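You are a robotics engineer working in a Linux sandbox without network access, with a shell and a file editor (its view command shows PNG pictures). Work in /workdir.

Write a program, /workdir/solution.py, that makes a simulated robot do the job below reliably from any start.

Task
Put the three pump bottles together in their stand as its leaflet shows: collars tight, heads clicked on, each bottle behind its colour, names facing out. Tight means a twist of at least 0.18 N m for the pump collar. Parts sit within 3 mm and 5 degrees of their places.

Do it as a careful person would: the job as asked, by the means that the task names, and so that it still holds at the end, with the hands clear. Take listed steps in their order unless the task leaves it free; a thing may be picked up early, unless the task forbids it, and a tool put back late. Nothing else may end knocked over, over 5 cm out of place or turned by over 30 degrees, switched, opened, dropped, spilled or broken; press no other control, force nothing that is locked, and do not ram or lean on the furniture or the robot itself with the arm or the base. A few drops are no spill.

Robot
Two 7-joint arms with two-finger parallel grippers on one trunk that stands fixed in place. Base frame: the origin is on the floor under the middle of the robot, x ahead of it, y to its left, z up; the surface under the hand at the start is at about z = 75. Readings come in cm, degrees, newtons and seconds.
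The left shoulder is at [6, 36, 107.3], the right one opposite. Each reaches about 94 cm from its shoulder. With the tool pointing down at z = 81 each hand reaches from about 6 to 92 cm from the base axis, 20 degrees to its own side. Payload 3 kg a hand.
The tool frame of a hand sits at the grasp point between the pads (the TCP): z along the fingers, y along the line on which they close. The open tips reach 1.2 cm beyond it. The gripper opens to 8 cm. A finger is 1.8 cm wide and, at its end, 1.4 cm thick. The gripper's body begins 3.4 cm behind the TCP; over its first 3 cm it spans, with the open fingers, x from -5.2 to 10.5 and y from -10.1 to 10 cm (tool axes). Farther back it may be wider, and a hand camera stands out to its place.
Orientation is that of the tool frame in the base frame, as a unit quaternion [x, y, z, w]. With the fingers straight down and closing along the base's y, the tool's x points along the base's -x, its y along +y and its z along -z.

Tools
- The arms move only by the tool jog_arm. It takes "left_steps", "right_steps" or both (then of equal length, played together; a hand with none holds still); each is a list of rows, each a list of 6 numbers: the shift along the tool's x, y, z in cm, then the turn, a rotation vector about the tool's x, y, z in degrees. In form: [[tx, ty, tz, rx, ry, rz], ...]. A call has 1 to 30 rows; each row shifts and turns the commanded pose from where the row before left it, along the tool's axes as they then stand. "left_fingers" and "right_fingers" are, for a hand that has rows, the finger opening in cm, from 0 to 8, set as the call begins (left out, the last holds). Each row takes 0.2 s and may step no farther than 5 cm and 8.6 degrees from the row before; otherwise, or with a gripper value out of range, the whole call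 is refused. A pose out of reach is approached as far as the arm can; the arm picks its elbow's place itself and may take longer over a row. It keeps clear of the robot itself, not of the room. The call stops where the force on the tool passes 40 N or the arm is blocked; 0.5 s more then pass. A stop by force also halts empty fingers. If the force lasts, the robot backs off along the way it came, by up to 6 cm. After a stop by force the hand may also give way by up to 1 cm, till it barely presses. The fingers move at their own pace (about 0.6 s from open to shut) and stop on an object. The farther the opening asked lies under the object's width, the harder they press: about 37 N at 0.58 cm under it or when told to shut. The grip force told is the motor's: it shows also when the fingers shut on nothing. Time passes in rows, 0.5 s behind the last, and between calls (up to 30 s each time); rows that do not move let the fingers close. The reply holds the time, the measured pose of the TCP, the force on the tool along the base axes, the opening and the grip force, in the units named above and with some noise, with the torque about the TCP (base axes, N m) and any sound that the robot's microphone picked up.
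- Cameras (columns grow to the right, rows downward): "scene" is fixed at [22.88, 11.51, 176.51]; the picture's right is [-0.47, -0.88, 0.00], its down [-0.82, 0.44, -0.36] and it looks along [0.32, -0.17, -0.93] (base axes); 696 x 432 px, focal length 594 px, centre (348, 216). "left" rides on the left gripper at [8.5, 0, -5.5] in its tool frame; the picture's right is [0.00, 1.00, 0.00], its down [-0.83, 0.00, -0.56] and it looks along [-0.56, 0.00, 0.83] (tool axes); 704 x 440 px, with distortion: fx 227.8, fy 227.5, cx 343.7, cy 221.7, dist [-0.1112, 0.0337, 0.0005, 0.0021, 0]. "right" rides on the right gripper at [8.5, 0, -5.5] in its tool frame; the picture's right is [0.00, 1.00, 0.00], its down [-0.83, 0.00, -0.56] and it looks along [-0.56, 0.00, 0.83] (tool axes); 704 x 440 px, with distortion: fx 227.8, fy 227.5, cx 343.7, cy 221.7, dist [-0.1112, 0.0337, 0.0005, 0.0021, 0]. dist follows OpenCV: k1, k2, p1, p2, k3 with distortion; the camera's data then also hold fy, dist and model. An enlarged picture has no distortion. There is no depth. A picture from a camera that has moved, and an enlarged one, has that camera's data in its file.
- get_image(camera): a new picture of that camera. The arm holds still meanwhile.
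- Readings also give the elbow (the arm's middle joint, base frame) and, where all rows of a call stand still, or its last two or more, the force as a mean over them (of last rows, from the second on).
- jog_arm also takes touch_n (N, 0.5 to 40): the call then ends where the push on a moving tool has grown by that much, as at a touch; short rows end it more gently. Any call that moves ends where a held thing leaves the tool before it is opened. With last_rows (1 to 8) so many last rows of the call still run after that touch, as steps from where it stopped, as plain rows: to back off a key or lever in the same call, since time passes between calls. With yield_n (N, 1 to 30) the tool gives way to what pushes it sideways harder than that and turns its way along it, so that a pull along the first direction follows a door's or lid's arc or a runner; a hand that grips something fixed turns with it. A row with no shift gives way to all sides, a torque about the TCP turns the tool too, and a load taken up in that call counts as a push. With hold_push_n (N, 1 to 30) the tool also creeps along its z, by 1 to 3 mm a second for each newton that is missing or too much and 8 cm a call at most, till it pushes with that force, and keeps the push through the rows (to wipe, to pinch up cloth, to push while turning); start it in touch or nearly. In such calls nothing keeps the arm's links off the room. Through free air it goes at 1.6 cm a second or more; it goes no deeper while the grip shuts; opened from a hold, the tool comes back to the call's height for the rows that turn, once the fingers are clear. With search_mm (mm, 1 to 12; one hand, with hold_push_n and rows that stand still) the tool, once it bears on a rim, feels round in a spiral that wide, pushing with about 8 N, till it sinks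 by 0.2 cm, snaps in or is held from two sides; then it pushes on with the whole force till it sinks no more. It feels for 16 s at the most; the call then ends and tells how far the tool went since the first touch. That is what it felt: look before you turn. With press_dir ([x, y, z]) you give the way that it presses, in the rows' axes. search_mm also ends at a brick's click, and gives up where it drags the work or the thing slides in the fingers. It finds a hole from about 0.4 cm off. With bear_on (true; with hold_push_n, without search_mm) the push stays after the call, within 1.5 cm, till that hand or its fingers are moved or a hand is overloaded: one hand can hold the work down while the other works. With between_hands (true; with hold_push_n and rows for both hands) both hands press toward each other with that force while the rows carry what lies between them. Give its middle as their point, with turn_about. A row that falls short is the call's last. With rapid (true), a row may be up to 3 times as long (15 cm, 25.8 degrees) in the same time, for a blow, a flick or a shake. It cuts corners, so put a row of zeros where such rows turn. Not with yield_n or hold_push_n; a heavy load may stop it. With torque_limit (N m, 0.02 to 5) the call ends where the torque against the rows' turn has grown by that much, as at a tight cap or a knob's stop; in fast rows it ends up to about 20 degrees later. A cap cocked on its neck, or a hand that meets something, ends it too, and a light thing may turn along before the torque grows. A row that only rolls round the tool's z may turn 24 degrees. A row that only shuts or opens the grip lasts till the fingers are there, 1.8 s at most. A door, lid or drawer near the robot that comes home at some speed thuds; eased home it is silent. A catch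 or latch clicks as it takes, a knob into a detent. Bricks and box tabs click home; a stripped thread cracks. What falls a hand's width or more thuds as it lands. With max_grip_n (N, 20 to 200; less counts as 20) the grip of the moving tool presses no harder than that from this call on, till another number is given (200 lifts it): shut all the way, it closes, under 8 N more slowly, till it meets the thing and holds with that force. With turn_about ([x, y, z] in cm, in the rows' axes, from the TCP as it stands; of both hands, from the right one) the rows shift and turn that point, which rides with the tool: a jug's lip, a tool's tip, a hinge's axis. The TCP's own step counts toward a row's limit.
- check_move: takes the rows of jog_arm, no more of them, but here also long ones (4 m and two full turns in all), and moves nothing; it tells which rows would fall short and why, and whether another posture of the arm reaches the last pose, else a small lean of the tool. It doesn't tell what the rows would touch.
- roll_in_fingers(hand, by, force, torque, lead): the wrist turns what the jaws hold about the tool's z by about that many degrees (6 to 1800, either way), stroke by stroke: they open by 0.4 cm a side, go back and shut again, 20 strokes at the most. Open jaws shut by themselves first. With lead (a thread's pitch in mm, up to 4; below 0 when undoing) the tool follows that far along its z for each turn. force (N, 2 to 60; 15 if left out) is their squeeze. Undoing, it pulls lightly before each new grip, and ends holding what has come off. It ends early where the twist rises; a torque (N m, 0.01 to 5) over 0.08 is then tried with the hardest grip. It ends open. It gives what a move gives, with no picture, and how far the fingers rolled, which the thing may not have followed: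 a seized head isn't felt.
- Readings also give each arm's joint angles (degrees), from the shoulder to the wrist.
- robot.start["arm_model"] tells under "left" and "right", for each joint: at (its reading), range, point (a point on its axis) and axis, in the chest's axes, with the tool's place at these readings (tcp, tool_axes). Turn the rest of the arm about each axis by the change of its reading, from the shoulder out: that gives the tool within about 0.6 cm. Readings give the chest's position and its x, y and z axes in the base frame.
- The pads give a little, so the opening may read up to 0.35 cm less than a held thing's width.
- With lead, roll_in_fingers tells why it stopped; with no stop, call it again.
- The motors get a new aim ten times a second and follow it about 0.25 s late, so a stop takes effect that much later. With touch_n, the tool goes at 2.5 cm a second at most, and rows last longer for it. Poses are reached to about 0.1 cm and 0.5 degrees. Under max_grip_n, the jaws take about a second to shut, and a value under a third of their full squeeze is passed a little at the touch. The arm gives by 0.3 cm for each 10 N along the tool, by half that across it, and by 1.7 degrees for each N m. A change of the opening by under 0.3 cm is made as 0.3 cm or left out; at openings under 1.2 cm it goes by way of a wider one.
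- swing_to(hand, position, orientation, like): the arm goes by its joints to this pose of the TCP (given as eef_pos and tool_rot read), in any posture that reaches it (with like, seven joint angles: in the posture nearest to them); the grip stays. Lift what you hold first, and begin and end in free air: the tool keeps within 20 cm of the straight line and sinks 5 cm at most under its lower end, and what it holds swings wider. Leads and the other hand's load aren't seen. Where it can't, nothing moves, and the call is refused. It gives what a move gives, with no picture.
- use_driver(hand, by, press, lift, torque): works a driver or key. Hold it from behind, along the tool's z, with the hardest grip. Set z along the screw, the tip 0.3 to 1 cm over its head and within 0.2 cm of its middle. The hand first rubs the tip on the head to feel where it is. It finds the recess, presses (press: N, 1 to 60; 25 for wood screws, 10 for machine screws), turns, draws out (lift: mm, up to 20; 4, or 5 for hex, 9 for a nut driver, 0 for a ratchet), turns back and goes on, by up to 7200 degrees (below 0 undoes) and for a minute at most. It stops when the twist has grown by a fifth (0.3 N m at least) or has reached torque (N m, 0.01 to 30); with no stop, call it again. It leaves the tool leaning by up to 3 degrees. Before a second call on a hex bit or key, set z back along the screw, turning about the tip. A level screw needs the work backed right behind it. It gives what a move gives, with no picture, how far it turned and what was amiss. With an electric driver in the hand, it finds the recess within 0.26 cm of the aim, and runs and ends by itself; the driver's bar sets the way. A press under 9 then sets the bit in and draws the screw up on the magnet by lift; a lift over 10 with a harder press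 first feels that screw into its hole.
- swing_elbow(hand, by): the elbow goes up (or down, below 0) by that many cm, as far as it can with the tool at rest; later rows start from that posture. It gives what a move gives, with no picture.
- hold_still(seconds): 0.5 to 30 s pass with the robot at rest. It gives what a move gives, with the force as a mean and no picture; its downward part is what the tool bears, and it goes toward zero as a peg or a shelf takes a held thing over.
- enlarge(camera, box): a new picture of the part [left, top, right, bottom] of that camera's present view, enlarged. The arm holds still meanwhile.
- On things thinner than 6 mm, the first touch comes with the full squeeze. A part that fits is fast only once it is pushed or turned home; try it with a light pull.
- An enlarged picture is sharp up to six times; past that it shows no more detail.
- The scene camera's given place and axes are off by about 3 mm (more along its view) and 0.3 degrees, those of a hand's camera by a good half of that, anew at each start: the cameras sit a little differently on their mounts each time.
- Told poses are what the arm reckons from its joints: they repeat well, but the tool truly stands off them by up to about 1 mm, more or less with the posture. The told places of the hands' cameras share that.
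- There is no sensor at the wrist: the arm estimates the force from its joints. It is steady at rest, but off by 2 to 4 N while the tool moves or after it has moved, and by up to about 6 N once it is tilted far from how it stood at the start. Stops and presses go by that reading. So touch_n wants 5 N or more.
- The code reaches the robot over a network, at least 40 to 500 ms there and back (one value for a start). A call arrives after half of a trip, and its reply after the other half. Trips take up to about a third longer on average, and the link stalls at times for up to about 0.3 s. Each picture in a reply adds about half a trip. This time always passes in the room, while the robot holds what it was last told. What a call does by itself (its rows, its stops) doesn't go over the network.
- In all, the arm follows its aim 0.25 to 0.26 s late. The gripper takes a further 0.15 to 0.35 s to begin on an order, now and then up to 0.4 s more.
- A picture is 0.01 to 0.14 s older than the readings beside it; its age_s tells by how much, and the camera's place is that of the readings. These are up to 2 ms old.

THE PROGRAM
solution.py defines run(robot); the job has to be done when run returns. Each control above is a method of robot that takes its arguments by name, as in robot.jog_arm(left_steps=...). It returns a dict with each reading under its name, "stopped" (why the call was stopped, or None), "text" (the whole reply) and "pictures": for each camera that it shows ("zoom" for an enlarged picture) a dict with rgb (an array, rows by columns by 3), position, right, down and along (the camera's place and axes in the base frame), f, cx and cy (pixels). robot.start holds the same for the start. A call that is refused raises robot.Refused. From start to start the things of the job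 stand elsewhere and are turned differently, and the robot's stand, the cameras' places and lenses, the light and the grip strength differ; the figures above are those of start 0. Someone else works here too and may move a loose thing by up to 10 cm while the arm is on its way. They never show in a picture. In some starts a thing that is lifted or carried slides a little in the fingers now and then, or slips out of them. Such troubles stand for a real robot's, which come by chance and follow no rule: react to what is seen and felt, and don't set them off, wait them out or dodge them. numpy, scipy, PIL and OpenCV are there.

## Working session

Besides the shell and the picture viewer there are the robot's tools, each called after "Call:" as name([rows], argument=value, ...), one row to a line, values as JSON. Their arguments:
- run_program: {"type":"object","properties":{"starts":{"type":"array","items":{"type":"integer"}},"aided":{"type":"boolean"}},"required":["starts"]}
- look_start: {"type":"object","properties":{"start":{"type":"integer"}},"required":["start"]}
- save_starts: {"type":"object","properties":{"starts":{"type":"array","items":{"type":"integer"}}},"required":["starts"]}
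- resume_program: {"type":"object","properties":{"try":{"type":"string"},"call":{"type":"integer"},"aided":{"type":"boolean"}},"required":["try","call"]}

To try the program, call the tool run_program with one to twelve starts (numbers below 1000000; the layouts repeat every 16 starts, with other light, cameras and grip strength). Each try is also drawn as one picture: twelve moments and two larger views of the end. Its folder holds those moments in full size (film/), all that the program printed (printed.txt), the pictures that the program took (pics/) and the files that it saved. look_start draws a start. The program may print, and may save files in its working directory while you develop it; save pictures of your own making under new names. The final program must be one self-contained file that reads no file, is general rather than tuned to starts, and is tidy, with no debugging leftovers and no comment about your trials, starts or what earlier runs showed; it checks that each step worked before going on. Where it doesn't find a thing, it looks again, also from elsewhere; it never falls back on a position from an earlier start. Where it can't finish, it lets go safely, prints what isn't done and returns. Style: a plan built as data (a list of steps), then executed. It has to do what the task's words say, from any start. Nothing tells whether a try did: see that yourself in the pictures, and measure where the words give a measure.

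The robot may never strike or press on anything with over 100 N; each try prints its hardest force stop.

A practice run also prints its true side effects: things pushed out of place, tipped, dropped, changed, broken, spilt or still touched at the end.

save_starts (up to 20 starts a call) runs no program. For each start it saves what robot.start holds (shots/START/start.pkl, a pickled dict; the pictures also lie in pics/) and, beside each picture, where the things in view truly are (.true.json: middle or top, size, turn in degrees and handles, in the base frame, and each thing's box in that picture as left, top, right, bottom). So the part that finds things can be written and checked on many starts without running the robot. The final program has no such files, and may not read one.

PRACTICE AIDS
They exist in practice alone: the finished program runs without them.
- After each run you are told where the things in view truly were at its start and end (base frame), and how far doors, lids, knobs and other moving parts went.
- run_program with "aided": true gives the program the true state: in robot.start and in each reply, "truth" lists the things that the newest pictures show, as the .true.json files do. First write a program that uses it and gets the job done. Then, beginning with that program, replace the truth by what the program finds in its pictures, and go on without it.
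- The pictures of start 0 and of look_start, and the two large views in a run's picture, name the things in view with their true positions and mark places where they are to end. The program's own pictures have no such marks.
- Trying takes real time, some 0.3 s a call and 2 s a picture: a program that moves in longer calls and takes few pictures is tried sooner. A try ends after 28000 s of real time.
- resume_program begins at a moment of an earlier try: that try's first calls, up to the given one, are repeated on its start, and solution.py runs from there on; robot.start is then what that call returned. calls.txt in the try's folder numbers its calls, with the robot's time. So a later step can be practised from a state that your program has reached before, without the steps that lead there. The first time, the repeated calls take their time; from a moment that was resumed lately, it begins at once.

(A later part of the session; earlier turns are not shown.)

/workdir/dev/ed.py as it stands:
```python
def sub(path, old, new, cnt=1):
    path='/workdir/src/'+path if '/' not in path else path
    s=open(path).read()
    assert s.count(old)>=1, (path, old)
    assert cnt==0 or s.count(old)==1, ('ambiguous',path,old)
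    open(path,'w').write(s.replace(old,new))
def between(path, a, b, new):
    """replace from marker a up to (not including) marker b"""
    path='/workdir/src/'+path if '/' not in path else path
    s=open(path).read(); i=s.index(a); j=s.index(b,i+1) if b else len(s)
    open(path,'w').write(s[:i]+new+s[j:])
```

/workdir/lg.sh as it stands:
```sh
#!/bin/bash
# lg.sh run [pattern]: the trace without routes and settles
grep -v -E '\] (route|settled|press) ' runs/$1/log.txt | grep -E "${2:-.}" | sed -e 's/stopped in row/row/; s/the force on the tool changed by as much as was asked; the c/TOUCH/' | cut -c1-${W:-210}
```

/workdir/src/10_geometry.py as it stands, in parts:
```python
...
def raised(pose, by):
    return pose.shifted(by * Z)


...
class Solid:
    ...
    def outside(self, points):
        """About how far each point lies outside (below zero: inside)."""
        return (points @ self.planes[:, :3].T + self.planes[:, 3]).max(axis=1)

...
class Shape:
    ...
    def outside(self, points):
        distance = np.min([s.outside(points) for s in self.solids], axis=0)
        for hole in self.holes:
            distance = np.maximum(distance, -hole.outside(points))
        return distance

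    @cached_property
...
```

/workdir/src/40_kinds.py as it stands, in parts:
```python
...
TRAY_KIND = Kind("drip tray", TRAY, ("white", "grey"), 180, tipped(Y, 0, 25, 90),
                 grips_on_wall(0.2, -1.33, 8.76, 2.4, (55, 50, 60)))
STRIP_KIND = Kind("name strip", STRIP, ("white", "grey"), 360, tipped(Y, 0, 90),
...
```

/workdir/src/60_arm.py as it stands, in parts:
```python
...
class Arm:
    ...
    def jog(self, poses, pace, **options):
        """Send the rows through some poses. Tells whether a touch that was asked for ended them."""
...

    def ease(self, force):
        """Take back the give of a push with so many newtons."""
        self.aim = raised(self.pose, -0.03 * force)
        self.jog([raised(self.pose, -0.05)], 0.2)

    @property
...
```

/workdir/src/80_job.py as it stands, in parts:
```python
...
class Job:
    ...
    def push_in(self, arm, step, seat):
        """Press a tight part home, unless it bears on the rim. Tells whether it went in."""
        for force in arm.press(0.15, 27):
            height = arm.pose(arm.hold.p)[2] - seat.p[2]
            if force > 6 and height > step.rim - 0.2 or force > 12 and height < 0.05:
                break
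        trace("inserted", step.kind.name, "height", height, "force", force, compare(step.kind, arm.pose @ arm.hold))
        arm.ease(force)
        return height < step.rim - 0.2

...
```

```bash
cd /workdir; cat > /tmp/e3.py <<'E'
from ed import *
f='src/10_geometry.py'
sub(f,'''        for hole in self.holes:
            distance = np.maximum(distance, -hole.outside(points))
        return distance
''','''        for walls in self.hole_walls:
            distance = np.maximum(distance, -(points @ walls[:, :3].T + walls[:, 3]).max(axis=1))
        return distance

    @cached_property
    def hole_walls(self):
        """For each hole, its planes without that of its mouth."""
        faces = np.vstack([solid.planes for solid in self.solids])
        return [hole.planes[np.abs(hole.planes[:, None] - faces).max(axis=2).min(axis=1) > 1e-3] for hole in self.holes]
''')
sub('src/40_kinds.py','(55, 50, 60))','(55, 58, 52))')
sub('src/60_arm.py','''    def ease(self, force):
        """Take back the give of a push with so many newtons."""
        self.aim = raised(self.pose, -0.03 * force)
        self.jog([raised(self.pose, -0.05)], 0.2)
''','''    def ease(self):
        """Stop pushing, but stay."""
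        self.jog([raised(self.pose, -0.05)], 0.3)
''')
sub('src/80_job.py','arm.ease(force)','arm.ease()',0)
E
./py /tmp/e3.py; W=200 grep -A24 -m1 'left the tool' runs/022_start33/log.txt | cut -c1-200 | grep -v -E 'found|route' ; grep -B6 -m2 'TROUBLE.*clear way' runs/022_start33/log.txt | cut -c1-220;  grep -B8 -m1 'left the tool' runs/022_start33/log.txt | cut -c1-200
```

```text
[86 p22 152s] stop left stopped in row 3 (left hand): the held thing left the tool; the commanded pose is now the  [75.81 16.98 91.19] for [75.86 16.97 91.16] [ 1.  -1.3 -1.7]
[86 p22 152s] TROUBLE put in the cream bottle the left arm stopped: stopped in row 3 (left hand): the held thing left the tool; the commanded pose is now the measured one
[86 p22 152s] STEP put in the cream bottle
[107 p30 182s] transfer cream bottle <[75.69 16.87 76.4 ] yaw 2.8 lean 0.0> left cost 0.50 open 4.32 height 0.00
[113 p32 190s] relocated cream bottle <[75.73 16.92 76.16] yaw 4.2 lean 0.2> moved [ 0.04  0.05 -0.24] [0.9  0.91] [vs truth [-0.04  0.01 -0.04] yaw 4 tilt 0]
[120 p32 199s] settled 3 [ 0.01  0.07 -0.07] 0.44
[121 p32 201s] gripped cream bottle 2.57 [ 2.2 -0.8  1.2]
[122 p32 202s] TROUBLE put in the cream bottle there is no clear way for the left arm
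[122 p32 202s] STEP put in the cream bottle
[124 p33 204s] hold cream bottle kept [-0.03 -0.09  0.03] 0.68 slid [-0.02 -0.08  0.04] 0.53 [0.9  0.91] [vs truth [-0.04  0.05 -0.02] yaw 4 tilt 1]
[107 p30 182s] transfer cream bottle <[75.69 16.87 76.4 ] yaw 2.8 lean 0.0> left cost 0.50 open 4.32 height 0.00
[107 p30 182s] route left [[81.4, 15.6, 93.2]] -12
[110 p31 187s] route left [[75.5, 16.9, 91.7]] -12
[113 p32 190s] relocated cream bottle <[75.73 16.92 76.16] yaw 4.2 lean 0.2> moved [ 0.04  0.05 -0.24] [0.9  0.91] [vs truth [-0.04  0.01 -0.04] yaw 4 tilt 0]
[120 p32 199s] settled 3 [ 0.01  0.07 -0.07] 0.44
[121 p32 201s] gripped cream bottle 2.57 [ 2.2 -0.8  1.2]
[122 p32 202s] TROUBLE put in the cream bottle there is no clear way for the left arm
--
[166 p48 265s] transfer cream bottle <[75.78 16.83 76.32] yaw 5.0 lean 0.0> left cost 0.50 open 4.32 height 0.00
[166 p48 265s] route left [[81.5, 15.8, 93.2]] -10
[169 p49 279s] route left [[75.6, 16.9, 91.7]] -10
[172 p50 282s] relocated cream bottle <[75.74 16.96 76.14] yaw 4.3 lean 0.3> moved [-0.04  0.14 -0.18] [0.89 0.91] [vs truth [-0.02  0.04 -0.06] yaw 4 tilt 0]
[179 p50 292s] settled 3 [-0.01  0.05  0.08] 0.48
[180 p50 294s] gripped cream bottle 2.60 [ 0.4 -2.  -0.5]
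[181 p50 295s] TROUBLE put in the cream bottle there is no clear way for the left arm
[69 p20 124s] STEP put in the cream bottle
[69 p20 124s] route right [[42.0, -52.0, 110.0]] 0
[71 p20 131s] transfer cream bottle <[75.98 16.88 76.36] yaw 5.0 lean 0.0> left cost 0.50 open 4.32 height 0.00
[71 p20 131s] route left [[81.7, 15.9, 93.2]] -10
[74 p21 137s] route left [[75.8, 16.9, 91.7]] -10
[77 p22 140s] relocated cream bottle <[75.96 16.96 76.16] yaw 4.2 lean 0.2> moved [-0.01  0.08 -0.2 ] [0.89 0.91] [vs truth [-0.01  0.05 -0.04] yaw 4 tilt 0]
[84 p22 149s] settled 3 [0.01 0.02 0.03] 0.41
[85 p22 150s] gripped cream bottle 2.57 [ 0.2 -2.2  0.4]
[86 p22 152s] stop left stopped in row 3 (left hand): the held thing left the tool; the commanded pose is now the  [75.81 16.98 91.19] for [75.86 16.97 91.16] [ 1.  -1.3 -1.7]
```

```bash
cd /workdir; grep -B12 -A8 -m1 'TROUBLE.*fell short' runs/022_start42/log.txt | cut -c1-220; grep -E 'stage|swung' runs/022*/log.txt | cut -c1-220; grep -c '] short' runs/022*/log.txt
```

```text
[742 p152 1047s] settled 3 [ 0.02 -0.    0.01] 0.24
[743 p152 1049s] gripped collar 3.40 [ 0.2  0.2 -0.8]
[744 p152 1050s] route left [[46.9, -21.6, 96.9], [59.5, 3.5, 100.4]] 0
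[749 p154 1056s] route left [[53.5, 3.5, 98.9]] 0
[753 p156 1060s] hold collar kept [-0.07  0.01  0.05] 0.14 slid [-0.09  0.01  0.06] 0.15 [0.89 0.9 ] [vs truth [ 0.13 -0.04 -0.17] yaw 59 tilt 0]
[753 p156 1060s] relocated piston <[53.45  3.53 89.34] yaw -0.1 lean 0.0> moved [-0.01  0.04 -0.06] [0.93 0.94] [vs truth [-0.05  0.02 -0.06] yaw -13 tilt 0]
[753 p156 1060s] relocated amber bottle <[53.66  3.4  76.89] yaw 0.4 lean 0.3> moved [ 0.14  0.14 -0.27] [0.84 0.9 ] [vs truth [ 0.05 -0.06 -0.12] yaw 0 tilt 0]
[758 p156 1069s] settled 3 [ 0.03 -0.01  0.06] 0.19
[759 p156 1073s] inserted collar height 0.52 end 0.60 [0.2 1.1 0.8] [vs truth [ 0.06  0.01 -0.2 ] yaw 59 tilt 0]
[765 p156 1080s] settled 3 [-0.05  0.01  0.  ] 0.16
[766 p156 1090s] rolled None [53.65  3.56 90.8 ] 119.84 ion: [0.01, 0.0, 107.3] | chest axes: [[1.0, 0.0, 0.0], [0.0, 1.0, 0.0], [0.0, 0.0, 1.0]] | fingers rolled: 240.0 | strokes: 2 [vs truth [-0.07  0.07 -0.52] yaw 179
[767 p156 1093s] short left [53.45  3.46 90.84] for [53.63  3.47 90.83] 72.61 [ -35.1   98.6   99.6  115.   -93.6  102.2 -208.6]
[767 p156 1093s] TROUBLE tighten the collar (left) the left arm fell short
[767 p156 1093s] STEP tighten the collar (left)
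[767 p156 1093s] route left [[53.4, 3.5, 92.8], [50.0, 0.9, 104.2]] 0
[769 p156 1096s] short left [53.41  3.42 92.94] for [ 50.01   0.87 104.21] 73.51 [ -34.8   95.4  100.6  114.6  -90.8  102.  -208.8]
[769 p156 1096s] TROUBLE tighten the collar (left) the left arm fell short
[769 p156 1096s] STEP tighten the collar (left)
[769 p156 1096s] route left [[50.0, 0.9, 104.2]] 0
[770 p156 1097s] short left [53.41  3.42 92.94] for [ 50.01   0.87 104.21] 73.51 [ -34.8   95.4  100.6  114.6  -90.8  102.  -208.8]
[770 p156 1097s] TROUBLE tighten the collar (left) the left arm fell short
runs/022_start36/log.txt:[1127 p239 1686s] swung left <[ 42.02  51.98 110.03] yaw -126.9 lean 179.7> [-30.  -28.6   5.3 142.7   3.1  65.7 -26.4]
runs/022_start40/log.txt:[27 p12 28s] stage piston <[75.1  -4.77 76.45] yaw 0.0 lean 0.0> to <[46.96  1.12 76.2 ] yaw 0.1 lean 0.0> right 0.00
runs/022_start42/log.txt:[28 p12 68s] stage collar <[ 48.45 -22.32  76.01] yaw 0.0 lean 0.0> to <[ 46.98 -21.61  76.24] yaw -0.1 lean 0.0> left 0.00
runs/022_start32/log.txt:5
runs/022_start33/log.txt:0
runs/022_start34/log.txt:4
runs/022_start36/log.txt:7
runs/022_start37/log.txt:4
runs/022_start39/log.txt:0
runs/022_start40/log.txt:2
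runs/022_start42/log.txt:7
```

```bash
cd /workdir; grep -E 'found spring|TROUBLE' runs/022_start39/log.txt | cut -c1-220 | head -8; grep -B3 -A1 'left the tool' runs/006_start8/log.txt | cut -c1-160 | head; grep 'board <' runs/022_start39/log.txt; grep '] short' runs/022_start3[467]/log.txt | cut -c1-170 | head -20
```

```text
[26 p12 25s] found spring [(0.59, [43.5, 12.2, 76.2], 2), (0.56, [36.2, 29.1, 76.1], 2), (0.24, [39.2, 24.0, 76.8], 89), (0.23, [39.3, 22.4, 76.8], 91)]
[365 p84 431s] TROUBLE put in the spring (right) neither hand can take the spring
[383 p92 455s] found spring [(0.24, [39.3, 27.2, 77.0], 91), (0.15, [39.3, 28.5, 77.0], 89)]
[383 p92 455s] TROUBLE put in the spring (right) neither hand can take the spring
[417 p108 517s] found spring [(0.23, [39.3, 29.0, 76.9], 91), (0.16, [39.3, 31.9, 77.0], 91)]
[417 p108 517s] TROUBLE put in the spring (right) neither hand can take the spring
[451 p124 580s] found spring [(0.24, [39.3, 26.3, 76.9], 89), (0.22, [39.3, 22.2, 76.9], 91)]
[451 p124 580s] TROUBLE put in the spring (right) neither hand can take the spring
     refill bottle [68.7, -1.6, 83.2] -90.0 0 [77.0, 89.4]
     refill bottle [71.0, 16.9, 88.4] -86.0 0 [82.2, 94.6]
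     refill bottle [71.0, 25.3, 82.4] -93.0 0 [76.2, 88.6]
l 29.6 go [68.8 -9.  94.5] err [-0.07  0.01 -0.08] rot 0.2 p [68.73 -8.99 94.42] f [ 0.   1.6 -0.4] tq [-0.27, 0.01, -0.05] w 0.0 30.5 stopped in row 6 (left ha
l 30.8 go [68.73 -8.99 92.2 ] err [ 0.04 -0.03 -0.01] rot 0.1 p [68.77 -9.02 92.19] f [1.6 1.7 0.8] tq [-0.21, 0.23, -0.01] w 0.0 30.7  
--
     refill bottle [68.9, -6.6, 83.2] -95.0 0 [77.0, 89.4]
     refill bottle [71.9, 16.3, 78.8] 2.0 90 [76.2, 81.4]
     refill bottle [71.0, 25.2, 88.4] -93.0 0 [82.2, 94.7]
l 48.6 go [ 68.8 -16.5  94.5] err [ 0.21  4.29 -0.06] rot 0.6 p [ 69.01 -12.21  94.44] f [-0.1  0.   0.1] tq [-0.01, 0.17, 0.05] w 0.0 30.8 stopped in row 10 (l
[8 p4 4s] board <[50.55  1.17 76.4 ] yaw -0.0 lean 0.0> 0.87
runs/022_start34/log.txt:[571 p110 756s] short right [ 58.08 -11.52  95.9 ] for [ 58.36 -11.42  96.32] 0.73 [  7.7  13.   18.1 120.1  -6.2  47.6  30.3]
runs/022_start34/log.txt:[805 p139 1281s] short left [ 48.89 -21.57  82.54] for [ 49.43 -21.51  82.65] 0.58 [ 43.6  48.3  12.2  83.8 -11.4  49.4  59. ]
runs/022_start34/log.txt:[845 p145 1331s] short left [58.51  3.48 96.7 ] for [58.71  3.3  97.15] 0.57 [ 23.5  18.6   8.9 109.8  -4.   52.2  33.9]
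runs/022_start34/log.txt:[900 p153 1403s] short right [64.51 -4.22 98.2 ] for [64.64 -4.05 98.66] 0.47 [ 41.1  26.1 -14.6  96.6   7.7  58.6  23.9]
runs/022_start36/log.txt:[483 p102 637s] short left [73.56 -6.36 95.98] for [73.58 -6.48 96.49] 0.00 [ 27.9  45.4   7.3  71.4 -13.1  50.1  24. ]
runs/022_start36/log.txt:[539 p110 705s] short right [ 79.48 -14.    97.32] for [ 79.51 -14.    97.82] 0.50 [  8.8  48.5  13.3  60.6 -10.2  72.2  21.2]
runs/022_start36/log.txt:[591 p118 767s] short right [ 73.28 -21.59  95.45] for [ 73.53 -21.5   96.2 ] 0.67 [ 1.2 31.9 13.1 91.4 -7.9 58.2 17. ]
runs/022_start36/log.txt:[860 p153 1300s] short right [73.5  -6.71 96.32] for [73.7  -6.6  97.03] 0.77 [20.4 39.8  4.4 76.1 -3.7 63.9 25.7]
runs/022_start36/log.txt:[916 p161 1367s] short right [ 73.35 -13.96  96.75] for [ 73.59 -13.93  97.32] 0.72 [13.2 33.8  6.2 85.8 -3.9 60.2 20.4]
runs/022_start36/log.txt:[974 p169 1436s] short right [ 73.43 -21.43  96.78] for [ 73.51 -21.38  97.33] 0.62 [10.4 29.9  2.3 92.  -2.2 57.2 13.8]
runs/022_start36/log.txt:[1024 p191 1505s] short left [ 53.77 -11.07 104.65] for [ 53.41 -11.02 104.31] 0.46 [23.1 40.4 25.9 65.6  1.6 94.8 46.2]
runs/022_start37/log.txt:[502 p98 571s] short left [58.37  1.16 95.67] for [58.51  1.   96.24] 0.53 [ 34.5  20.2  -1.1 109.1   1.   49.4  32.7]
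runs/022_start37/log.txt:[559 p106 632s] short left [58.44 -6.34 95.85] for [58.55 -6.48 96.32] 0.57 [39.6 27.6 -0.7 97.  -0.2 54.3 38.8]
runs/022_start37/log.txt:[865 p147 1194s] short left [ 49.13 -23.87  82.1 ] for [ 49.45 -24.    82.49] 0.67 [48.1 52.3  8.3 76.3 -8.  52.5 58.2]
runs/022_start37/log.txt:[964 p161 1301s] short right [64.43 -6.57 98.32] for [64.64 -6.44 98.81] 0.47 [34.7 23.6 -9.1 99.6  4.4 57.7 23.9]
```

```bash
cd /workdir; W=200 ./lg.sh 022_start42 | sed -n '/STEP put in the spring (right)/,/STEP put in the piston/p' | grep -v found | sed -e 's/\[vs truth//' | cut -c1-175 | head -50
```

```text
[393 p83 583s] STEP put in the spring (right)
[394 p83 583s] transfer spring <[29.97 -2.83 76.09] yaw 0.0 lean 0.0> right cost 0.50 open 2.84 height 2.50
[402 p85 594s] relocated spring <[30.2  -2.79 75.8 ] yaw 0.0 lean 0.3> moved [ 0.22  0.04 -0.29] [1.   0.92]  [ 0.2  0.  -0.4] yaw 31 tilt 0]
[409 p85 604s] gripped spring 1.18 [-0.5 -0.3  0.4]
[419 p89 615s] hold spring kept [ 0.02 -0.04 -0.01] 1.13 slid [ 0.03 -0.04 -0.02] 1.07 [0.94 0.95]  [ 0.24 -0.06 -0.34] yaw 30 tilt 1]
[419 p89 615s] relocated chamber <[ 53.48 -11.53  78.02] yaw -0.4 lean 0.3> moved [-0.02 -0.02  0.04] [0.94 0.96]  [ 0.01 -0.01  0.02] yaw 0 tilt 0]
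[426 p89 626s] stop right row 5 (right hand): the force on the tool changed by as much as was asked; the  [ 53.58 -11.47  93.4 ] for [ 53.61 -11.47  92.1 ] [-1.1  0.8  1.3]
[426 p89 626s] inserted spring height 3.80 end 2.50 [-1.1  0.8  1.3]  [ 0.26  0.02 -0.38] yaw 30 tilt 1]
[435 p93 634s] hold spring kept [ 0.01  0.   -0.  ] 0.12 slid [ 0.09  0.01 -0.1 ] 1.18 [0.96 0.95]  [ 0.2  -0.05 -0.38] yaw 30 tilt 2]
[435 p93 634s] relocated chamber <[ 53.5  -11.63  77.91] yaw -0.4 lean 0.1> moved [ 0.01 -0.1  -0.11] [0.56 0.55]  [-0.1  -0.14 -0.09] yaw 0 tilt 0]
[442 p93 646s] stop right row 4 (right hand): the force on the tool changed by as much as was asked; the  [ 53.57 -11.68  93.41] for [ 53.59 -11.64  91.99] [ 0.1 -0.3  0.7]
[442 p93 646s] inserted spring height 3.92 end 2.50 [ 0.1 -0.3  0.7]  [ 0.26  0.02 -0.37] yaw 30 tilt 1]
[451 p97 654s] hold spring kept [ 0.01  0.01 -0.  ] 0.11 slid [ 0.11  0.01 -0.11] 1.29 [0.97 0.97]  [ 0.24 -0.01 -0.33] yaw 30 tilt 1]
[451 p97 654s] relocated chamber <[ 53.37 -11.48  78.26] yaw -0.4 lean 0.1> moved [-0.12  0.15  0.35] [0.95 0.78]  [-0.23  0.03  0.26] yaw 0 tilt 0]
[458 p97 666s] stop right row 5 (right hand): the force on the tool changed by as much as was asked; the  [ 53.58 -11.46  93.41] for [ 53.57 -11.44  92.33] [0.1 0.9 2.3]
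[458 p97 666s] inserted spring height 3.58 end 2.50 [0.1 0.9 2.3]  [ 0.26 -0.05 -0.36] yaw 30 tilt 1]
[467 p101 674s] hold spring kept [ 0.02  0.   -0.01] 0.39 slid [ 0.01 -0.    0.  ] 0.40 [0.97 0.97]  [ 0.22 -0.04 -0.36] yaw 30 tilt 1]
[467 p101 674s] relocated chamber <[ 53.5  -11.56  78.01] yaw -0.4 lean 0.3> moved [ 0.13 -0.08 -0.25] [0.94 0.96]  [-0.08 -0.03  0.01] yaw 0 tilt 0]
[470 p101 680s] stop right row 4 (right hand): the force on the tool changed by as much as was asked; the  [ 53.57 -11.49  93.43] for [ 53.5  -11.49  92.07] [-0.6  0.8  1.1]
[470 p101 680s] inserted spring height 3.86 end 2.50 [-0.6  0.8  1.1]  [ 0.26  0.01 -0.33] yaw 30 tilt 1]
[479 p105 688s] hold spring kept [ 0.04  0.   -0.01] 0.64 slid [ 0.06  0.01 -0.03] 0.34 [0.96 0.94]  [ 0.18  0.   -0.32] yaw 29 tilt 1]
[479 p105 688s] relocated chamber <[ 53.48 -11.52  77.99] yaw -0.4 lean 0.3> moved [-0.02  0.04 -0.02] [0.93 0.96]  [-0.1  -0.01 -0.01] yaw 0 tilt 0]
[483 p105 695s] stop right row 4 (right hand): the force on the tool changed by as much as was asked; the  [ 53.61 -11.33  93.4 ] for [ 53.62 -11.37  92.03] [-1.3  1.   1.8]
[483 p105 695s] inserted spring height 3.87 end 2.50 [-1.3  1.   1.8]  [ 0.2  -0.03 -0.35] yaw 30 tilt 1]
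[492 p109 703s] hold spring kept [ 0.02  0.   -0.  ] 0.37 slid [ 0.13  0.   -0.12] 1.09 [0.99 0.98]  [ 0.18  0.02 -0.27] yaw 29 tilt 1]
[492 p109 703s] relocated chamber <[ 53.5  -11.55  78.06] yaw -0.4 lean 0.3> moved [ 0.02 -0.03  0.07] [0.93 0.96]  [-0.09 -0.02  0.06] yaw 0 tilt 0]
[499 p109 715s] stop right row 5 (right hand): the force on the tool changed by as much as was asked; the  [ 53.6  -11.61  93.37] for [ 53.6 -11.6  92.1] [-0.6  0.4  0.7]
[499 p109 715s] inserted spring height 3.77 end 2.50 [-0.6  0.4  0.7]  [ 0.28 -0.01 -0.37] yaw 29 tilt 1]
[500 p109 717s] TROUBLE put in the spring (right) the spring would not go in
[500 p109 717s] STEP put in the spring (right)
[503 p110 721s] hold spring kept [ 0.05 -0.01  0.02] 0.53 slid [ 0.14 -0.01 -0.07] 0.26 [0.99 1.  ]  [ 0.16  0.04 -0.33] yaw 30 tilt 2]
[505 p110 725s] stop right row 4 (right hand): the force on the tool changed by as much as was asked; the  [30.35 -2.83 79.  ] for [30.38 -2.83 78.79] [-0.1  0.3  0.7]
[527 p118 757s] transfer spring <[29.82 -2.82 75.89] yaw 0.0 lean 0.0> right cost 0.50 open 2.84 height 2.70
[535 p120 769s] relocated spring <[30.09 -2.75 75.88] yaw -0.0 lean 0.3> moved [ 0.27  0.08 -0.01] [1.   0.93]  [ 0.09  0.05 -0.32] yaw 29 tilt 0]
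[540 p120 777s] gripped spring 1.15 [-0.8 -0.1  1.6]
[550 p124 788s] hold spring kept [-0.01 -0.03 -0.02] 0.83 slid [-0.08 -0.03  0.05] 1.10 [0.92 0.94]  [ 0.14 -0.04 -0.31] yaw 22 tilt 1]
[550 p124 788s] relocated chamber <[ 53.5  -11.53  77.96] yaw -0.1 lean 0.3> moved [ 0.05  0.16 -0.17] [0.95 0.97]  [-0.07 -0.01 -0.04] yaw -1 tilt 0]
[554 p124 796s] inserted spring height 2.74 end 2.70 [-0.7  0.3  0.5]  [ 0.19 -0.01 -0.3 ] yaw 22 tilt 1]
[562 p126 804s] relocated chamber <[ 53.47 -11.47  77.96] yaw -0.1 lean 0.2> moved [-0.03  0.07  0.  ] [0.95 0.96]  [-0.01 -0.06 -0.04] yaw 0 tilt 0]
[562 p126 804s] sunk 5.06 3.36
[562 p126 804s] CHECK put in the spring (right) <[0. 0. 0.] yaw -15.0 lean 0.0> spin 0.00
[562 p126 804s] STEP put in the piston (left)
```

```bash
cd /workdir; ls; wc -l src/*.py dev/*.py; cat build.sh
```

```text
build.sh
dev
lg.sh
mont.py
pics
py
runs
shots
solution.py
src
start0
v
   227 src/10_geometry.py
    75 src/20_models.py
   239 src/30_vision.py
   101 src/40_kinds.py
   151 src/50_search.py
   201 src/60_arm.py
   136 src/65_plan.py
   215 src/70_routes.py
   462 src/80_job.py
    18 dev/calls.py
    11 dev/ed.py
    28 dev/lag.py
    87 dev/rec.py
    41 dev/scene.py
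    24 dev/slides.py
    13 dev/sum.py
    39 dev/t_search.py
    37 dev/tools.py
  2105 total
#!/bin/bash
# dev build by default; "final" strips the trace lines
cd /workdir
if [ "$1" = final ]; then cat src/*.py | grep -v -E '^\s*(trace|sketch)\(' > solution.py; else cat src/*.py dev/rec.py $1 > solution.py; fi
python3 -c "import ast;ast.parse(open('solution.py').read())" && wc -l solution.py
```

```bash
cd /workdir; cat src/00*.py src/10_geometry.py src/20_models.py
```

```text
import copy
import math
from contextlib import suppress
from dataclasses import dataclass
from functools import cached_property, lru_cache
from itertools import islice, product

import cv2
import numpy as np
from scipy.ndimage import map_coordinates
from scipy.spatial import ConvexHull
from scipy.spatial.transform import Rotation

X, Y, Z = np.eye(3)


# ---------------------------------------------------------------- poses

def unit(v):
    v = np.asarray(v, float)
    return v / np.maximum(np.linalg.norm(v, axis=-1, keepdims=True), 1e-12)


def turn(axis, degrees):
    return Rotation.from_rotvec(math.radians(degrees) * unit(axis)).as_matrix()


def wrap(degrees, period=360.0):
    return (degrees + period / 2) % period - period / 2


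def angle_between(a, b):
    return math.degrees(math.acos(np.clip(unit(a) @ unit(b), -1, 1)))


class Pose:
    """A place p and an orientation R; poses chain with @."""

    def __init__(self, p=(0, 0, 0), R=None):
        self.p = np.array(p, float)
        self.R = np.eye(3) if R is None else np.array(R, float)

    def __matmul__(self, other):
        return Pose(self.p + self.R @ other.p, self.R @ other.R)

    def __call__(self, points):
        return np.asarray(points, float) @ self.R.T + self.p

    def inverse(self):
        return Pose(-self.R.T @ self.p, self.R.T)

    def shifted(self, by):
        return Pose(self.p + by, self.R)

    def turned(self, axis, degrees, about=None):
        about = self.p if about is None else about
        Q = turn(axis, degrees)
        return Pose(about + Q @ (self.p - about), Q @ self.R)

    def toward(self, other, share):
        swing = Rotation.from_matrix(self.R.T @ other.R).as_rotvec()
        return Pose(self.p + share * (other.p - self.p), self.R @ Rotation.from_rotvec(share * swing).as_matrix())

    def gap(self, other):
        """Distance in cm and angle in degrees to another pose."""
        cosine = (np.trace(self.R.T @ other.R) - 1) / 2
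        return float(np.linalg.norm(other.p - self.p)), math.degrees(math.acos(np.clip(cosine, -1, 1)))

    @property
    def yaw(self):
        return math.degrees(math.atan2(self.R[1, 0] - self.R[0, 1], self.R[0, 0] + self.R[1, 1]))

    @property
    def lean(self):
        return angle_between(self.R[:, 2], Z)


def raised(pose, by):
    return pose.shifted(by * Z)


def at_level(pose, level):
    return raised(pose, level - pose.p[2])


def margin(points, by):
    return np.vstack([points + by * way for way in (X, -X, Y, -Y, Z, -Z)])


# ---------------------------------------------------------------- shapes

def ring(a, b, r, z, x=0.0, y=0.0):
    """A level rectangle of half sizes a, b with corners rounded by r."""
    steps = 1 if r == 0 else 10
    points = []
    for quarter, (sx, sy) in enumerate(((1, 1), (-1, 1), (-1, -1), (1, -1))):
        for t in (quarter + np.linspace(0, 1, steps + 1)[:steps + (r > 0)]) * math.pi / 2:
            points.append((x + sx * (a - r) + r * math.cos(t), y + sy * (b - r) + r * math.sin(t), z))
    points = np.array(points)
    return points[np.linalg.norm(points - np.roll(points, 1, 0), axis=1) > 1e-6]


def disc(r, z):
    return ring(r, r, r, z)


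def along(corners, spacing):
    """Evenly spaced points on an open polyline, with their directions."""
    lengths = np.linalg.norm(np.diff(corners, axis=0), axis=1)
    ends = np.cumsum(lengths)
    count = max(1, round(ends[-1] / spacing))
    s = (np.arange(count) + 0.5) * ends[-1] / count
    i = np.searchsorted(ends, s)
    directions = (corners[i + 1] - corners[i]) / lengths[i, None]
    return corners[i + 1] - directions * (ends[i] - s)[:, None], directions


class Solid:
    """The convex hull of some rings; those named in `creases` show as edges even inside the outline."""

    def __init__(self, *rings, creases=None):
        self.rings = rings
        self.creases = range(len(rings)) if creases is None else creases
        self.points = np.vstack(rings)
        self.ring_of = np.concatenate([np.full(len(r), k) for k, r in enumerate(rings)])
        self.planes = np.unique(ConvexHull(self.points).equations.round(6), axis=0)

    def outside(self, points):
        """About how far each point lies outside (below zero: inside)."""
        return (points @ self.planes[:, :3].T + self.planes[:, 3]).max(axis=1)

    def crossing(self, points, directions, grow):
        """Where rays enter and leave the solid, grown by a skin."""
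        height = points @ self.planes[:, :3].T + self.planes[:, 3] - grow
        rate = directions @ self.planes[:, :3].T
        t = -height / np.where(np.abs(rate) < 1e-9, 1e-9, rate)
        entering = rate <= -1e-9
        return np.maximum(np.where(entering, t, 0).max(axis=1), 0), np.where(entering, np.inf, t).min(axis=1)


def box(x0, x1, y0, y1, z0, z1, r=0.0, creases=None):
    middle = ((x0 + x1) / 2, (y0 + y1) / 2)
    return Solid(*(ring((x1 - x0) / 2, (y1 - y0) / 2, r, z, *middle) for z in (z0, z1)), creases=creases)


def lathe(*profile, creases=None):
    return Solid(*(disc(r, z) for r, z in profile), creases=creases)


class Shape:
    """Convex solids less convex holes, with printed lines (marks) on them."""

    def __init__(self, solids, holes=(), marks=()):
        self.solids, self.holes, self.marks = list(solids), list(holes), list(marks)
        self.points = np.vstack([s.points for s in self.solids] + self.marks)
        self.low, self.high = self.points.min(axis=0), self.points.max(axis=0)
        self.middle = (self.low + self.high) / 2
        self.radius = float(np.linalg.norm(self.points - self.middle, axis=1).max())

    def hides(self, points, eye):
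        """Which points the shape hides from an eye (all in the shape's frame)."""
        directions = unit(eye - points)
        hidden = np.zeros(len(points), bool)
        if not np.any(np.linalg.norm(np.cross(self.middle - points, directions), axis=1) < self.radius):
            return hidden
        holes = [h.crossing(points, directions, 0.03) for h in self.holes]
        for solid in self.solids:
            enter, leave = solid.crossing(points, directions, -0.012)
            blocked = leave > enter + 0.01
            for hole_enter, hole_leave in holes:
                blocked &= ~((hole_enter <= enter + 1e-6) & (hole_leave >= leave))
            hidden |= blocked
        return hidden

    def outside(self, points):
        distance = np.min([s.outside(points) for s in self.solids], axis=0)
        for walls in self.hole_walls:
            distance = np.maximum(distance, -(points @ walls[:, :3].T + walls[:, 3]).max(axis=1))
        return distance

    @cached_property
    def hole_walls(self):
        """For each hole, its planes without that of its mouth."""
        faces = np.vstack([solid.planes for solid in self.solids])
        return [hole.planes[np.abs(hole.planes[:, None] - faces).max(axis=2).min(axis=1) > 1e-3] for hole in self.holes]

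    @cached_property
    def skin(self):
        """Points spread over the sides, for clearance tests."""
        spacing, layers = 0.5 + self.radius / 25, []
        for solid in self.solids:
            for a, b in zip(solid.rings, solid.rings[1:]):
                count = math.ceil(np.linalg.norm(a - b, axis=1).max() / spacing)
                for share in np.linspace(0, 1, count + 1):
                    between = a + share * (b - a)
                    layers.append(along(np.vstack([between, between[:1]]), spacing)[0])
                    if len(a) == 4:
                        layers.append(between)
        return np.vstack(layers)

    @cached_property
    def filled(self):
        return Shape(self.solids)

    def nearest(self, points, enough):
        points = points[np.all((points > self.low - enough) & (points < self.high + enough), axis=1)]
        return min(self.outside(points).min(), enough) if len(points) else enough


class Obstacles:
    """Bodies, each a (shape, pose) pair, to keep clear of."""

    def __init__(self, bodies):
        self.bodies = [(shape, pose.inverse(), pose(shape.skin)) for shape, pose in bodies]
        self.low, self.high = (np.array([end(skin, axis=0) for _, _, skin in self.bodies]) for end in (np.min, np.max))

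    def clearance(self, bodies, enough):
        """About the least distance to some other bodies, if it is less than enough."""
        for shape, pose in bodies:
            skin, back = pose(shape.skin), pose.inverse()
            apart = np.maximum(self.low - skin.max(axis=0), skin.min(axis=0) - self.high).max(axis=1)
            for k in np.flatnonzero(apart < enough):
                other, other_back, other_skin = self.bodies[k]
                enough = other.nearest(other_back(skin), shape.nearest(back(other_skin), enough))
                if enough < 0:
                    return enough
        return enough


# ---------------------------------------------------------------- what the things look like (cm)

def pillar(r, x, y, z0, z1, creases=()):
    return Solid(ring(r, r, r, z0, x, y), ring(r, r, r, z1, x, y), creases=creases)


def upright_face(x, half_width, z0, z1):
    return np.array([[x, half_width, z1], [x, -half_width, z1], [x, -half_width, z0], [x, half_width, z0]])


PITCH = 7.5
TABLE_LEVEL = 75.0
BOARD_THICKNESS = 1.2

# The kit's board has its origin in the middle of its top, x away from the robot.
SLAB = Shape([box(-16, 16, -40, 40, -BOARD_THICKNESS, 0, creases=[1])])
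RACKS = [box(9.3, 11.7, -33.55, -16.45, 0, 5), box(-6.3, -3.7, 16.2, 33.8, 0, 1.1, creases=[1])]
BOARD = Shape(SLAB.solids + RACKS, [pillar(0.72, -5, 25 + k * PITCH, 0, 1.1, creases=[1]) for k in (-1, 0, 1)])
FIXTURES = [Shape([solid]) for solid in RACKS + [box(-13.4, -12.25, 18, 32, 0, 0.8), box(-11.75, -10.6, 18, 32, 0, 0.8)]
            + [pillar(0.35, x, y + k * PITCH, 0, 0.9) for x, y in ((1.5, 25), (-7, -25)) for k in (-1, 0, 1)]]
TABLE = Shape([box(-21, 21, -65, 65, -6, -BOARD_THICKNESS)])
# The space in which parts are looked for.
AIR = Shape([box(-20.5, 21, -60, 60, -BOARD_THICKNESS, 0), box(0, 16, -40, 40, 0, 19)])
# The leaflet, and room for whatever else stands behind the board.
BACKDROP = Shape([Solid(upright_face(17, 21.5, -2, -1) + 4.3 * Y, upright_face(32, 21.5, -2, 25.5) + 4.3 * Y),
                  box(20, 60, -65, 26, -2, 6), box(29, 60, -65, 26, -2, 20)])

# The stand has its origin under the middle pocket, x to its back.
STAND = Shape([box(-8.94, 3.55, -11.48, 11.48, 0, 2.34, r=0.76), box(-3.29, 3.53, -11.45, 11.45, 2.33, 3.5, creases=[1])],
              [box(-2.72, 2.72, k * PITCH - 2.72, k * PITCH + 2.72, 0.8, 3.5, creases=[1]) for k in (-1, 0, 1)]
              + [box(-6.76, -3.79, -9.67, 9.67, 1.6, 2.34, creases=[1]), box(-8.0, -7.52, -10.13, 10.13, 1.6, 2.34, creases=[1])])

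# Parts have their origin in the middle of their foot, and their front toward -x.
BOTTLE = Shape([Solid(ring(2.4, 2.4, 1.1, 0), ring(2.6, 2.6, 1.2, 0.3), ring(2.6, 2.6, 1.2, 9.9), ring(2.1, 2.1, 0.95, 10.7), creases=[3]),
                lathe((1.36, 10.7), (1.36, 12.15), (1.25, 12.4), creases=[2])], [lathe((1.1, 0.8), (1.1, 12.4), creases=[1])])
CHAMBER = Shape([lathe((0.3, 0), (0.3, 7.3), creases=[]), lathe((0.3, 7.3), (0.975, 8.25), (0.975, 12.6), creases=[2]),
                 lathe((1.31, 11.4), (1.31, 11.6), creases=[1])], [lathe((0.82, 8.4), (0.82, 12.6), creases=[1])])
SPRING = Shape([lathe((0.62, 0), (0.62, 3.0), creases=[])])
PISTON = Shape([lathe((0.69, 0), (0.69, 1.1), creases=[1]), lathe((0.4, 1.1), (0.4, 4.05), (0.28, 4.2), creases=[])])
COLLAR = Shape([lathe((1.76, 0), (1.76, 1.75)), lathe((1.32, 1.75), (1.32, 2.65), (1.18, 2.8), creases=[1])],
               [lathe((0.47, 2.4), (0.47, 2.8), creases=[1]), lathe((1.42, 0), (1.42, 1.4), creases=[0])])
HEAD = Shape([lathe((0.875, 0), (0.875, 1.1), creases=[]), lathe((1.3, 1.1), (1.3, 1.95), (1.15, 2.1), creases=[0, 2]),
              Solid(upright_face(-1.1, 0.5, 1.15, 2.0), upright_face(-4.0, 0.35, 1.2, 1.75), creases=[1])])
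TRAY = Shape([box(-1.4, 1.4, -9.5, 9.5, 0, 1.7, r=0.45, creases=[1])], [box(-1.28, 1.28, -9.38, 9.38, 0.2, 1.7, creases=[])])
STRIP = Shape([box(-0.2, 0.2, -10, 10, 0, 2.8)])


# The hand, in its tool frame.
@lru_cache(maxsize=None)
def fingers_at(opening):
    solids = []
    for side in (1, -1):
        def section(half_width, thickness, z):
            return ring(half_width, thickness / 2, 0, z, 0, side * (opening + thickness) / 2)
        solids += [Solid(section(0.9, 1.55, -0.6), section(0.9, 1.45, 1.25)),
                   Solid(section(0.95, 1.7, -0.6), section(1.05, 2.65, -2.3), section(1.05, 2.65, -3.4))]
    return Shape(solids)


PALM = Shape([Solid(ring(1.9, 10.2, 0, -3.4), ring(2.7, 10.3, 0, -7), ring(2.7, 10.3, 0, -10.5)),
              box(-5.4, -2, -4.5, 4.5, -8, -4.2), box(-4.6, 4.6, -10, 10, -16, -10.5)])
CAMERA_HOUSING = Shape([box(6.5, 10.6, -1.6, 1.6, -8.5, -4.85), box(2.5, 9, -2, 2, -11, -7.5)])
# Around the flange's axis, x pointing to the forearm.
WRIST = Shape([box(-6, 16, -8, 8, -27, -15, r=5)])


def finger_lines(opening):
    """The sharp lines of its own hand that a hand camera sees."""
    lines = [np.array([[1.92, -2, -3.5], [1.92, 2, -3.5]])]
    for side in (1, -1):
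        lines += [np.array([[0.89, side * (opening / 2 + 0.95), z] for z in (-0.5, 0.9)]),
                  np.array([[0.89, side * (opening / 2 + y), 1.02] for y in (0.15, 1.3)])]
    return Shape([], marks=lines)cat: 'src/00*.py': No such file or directory
```

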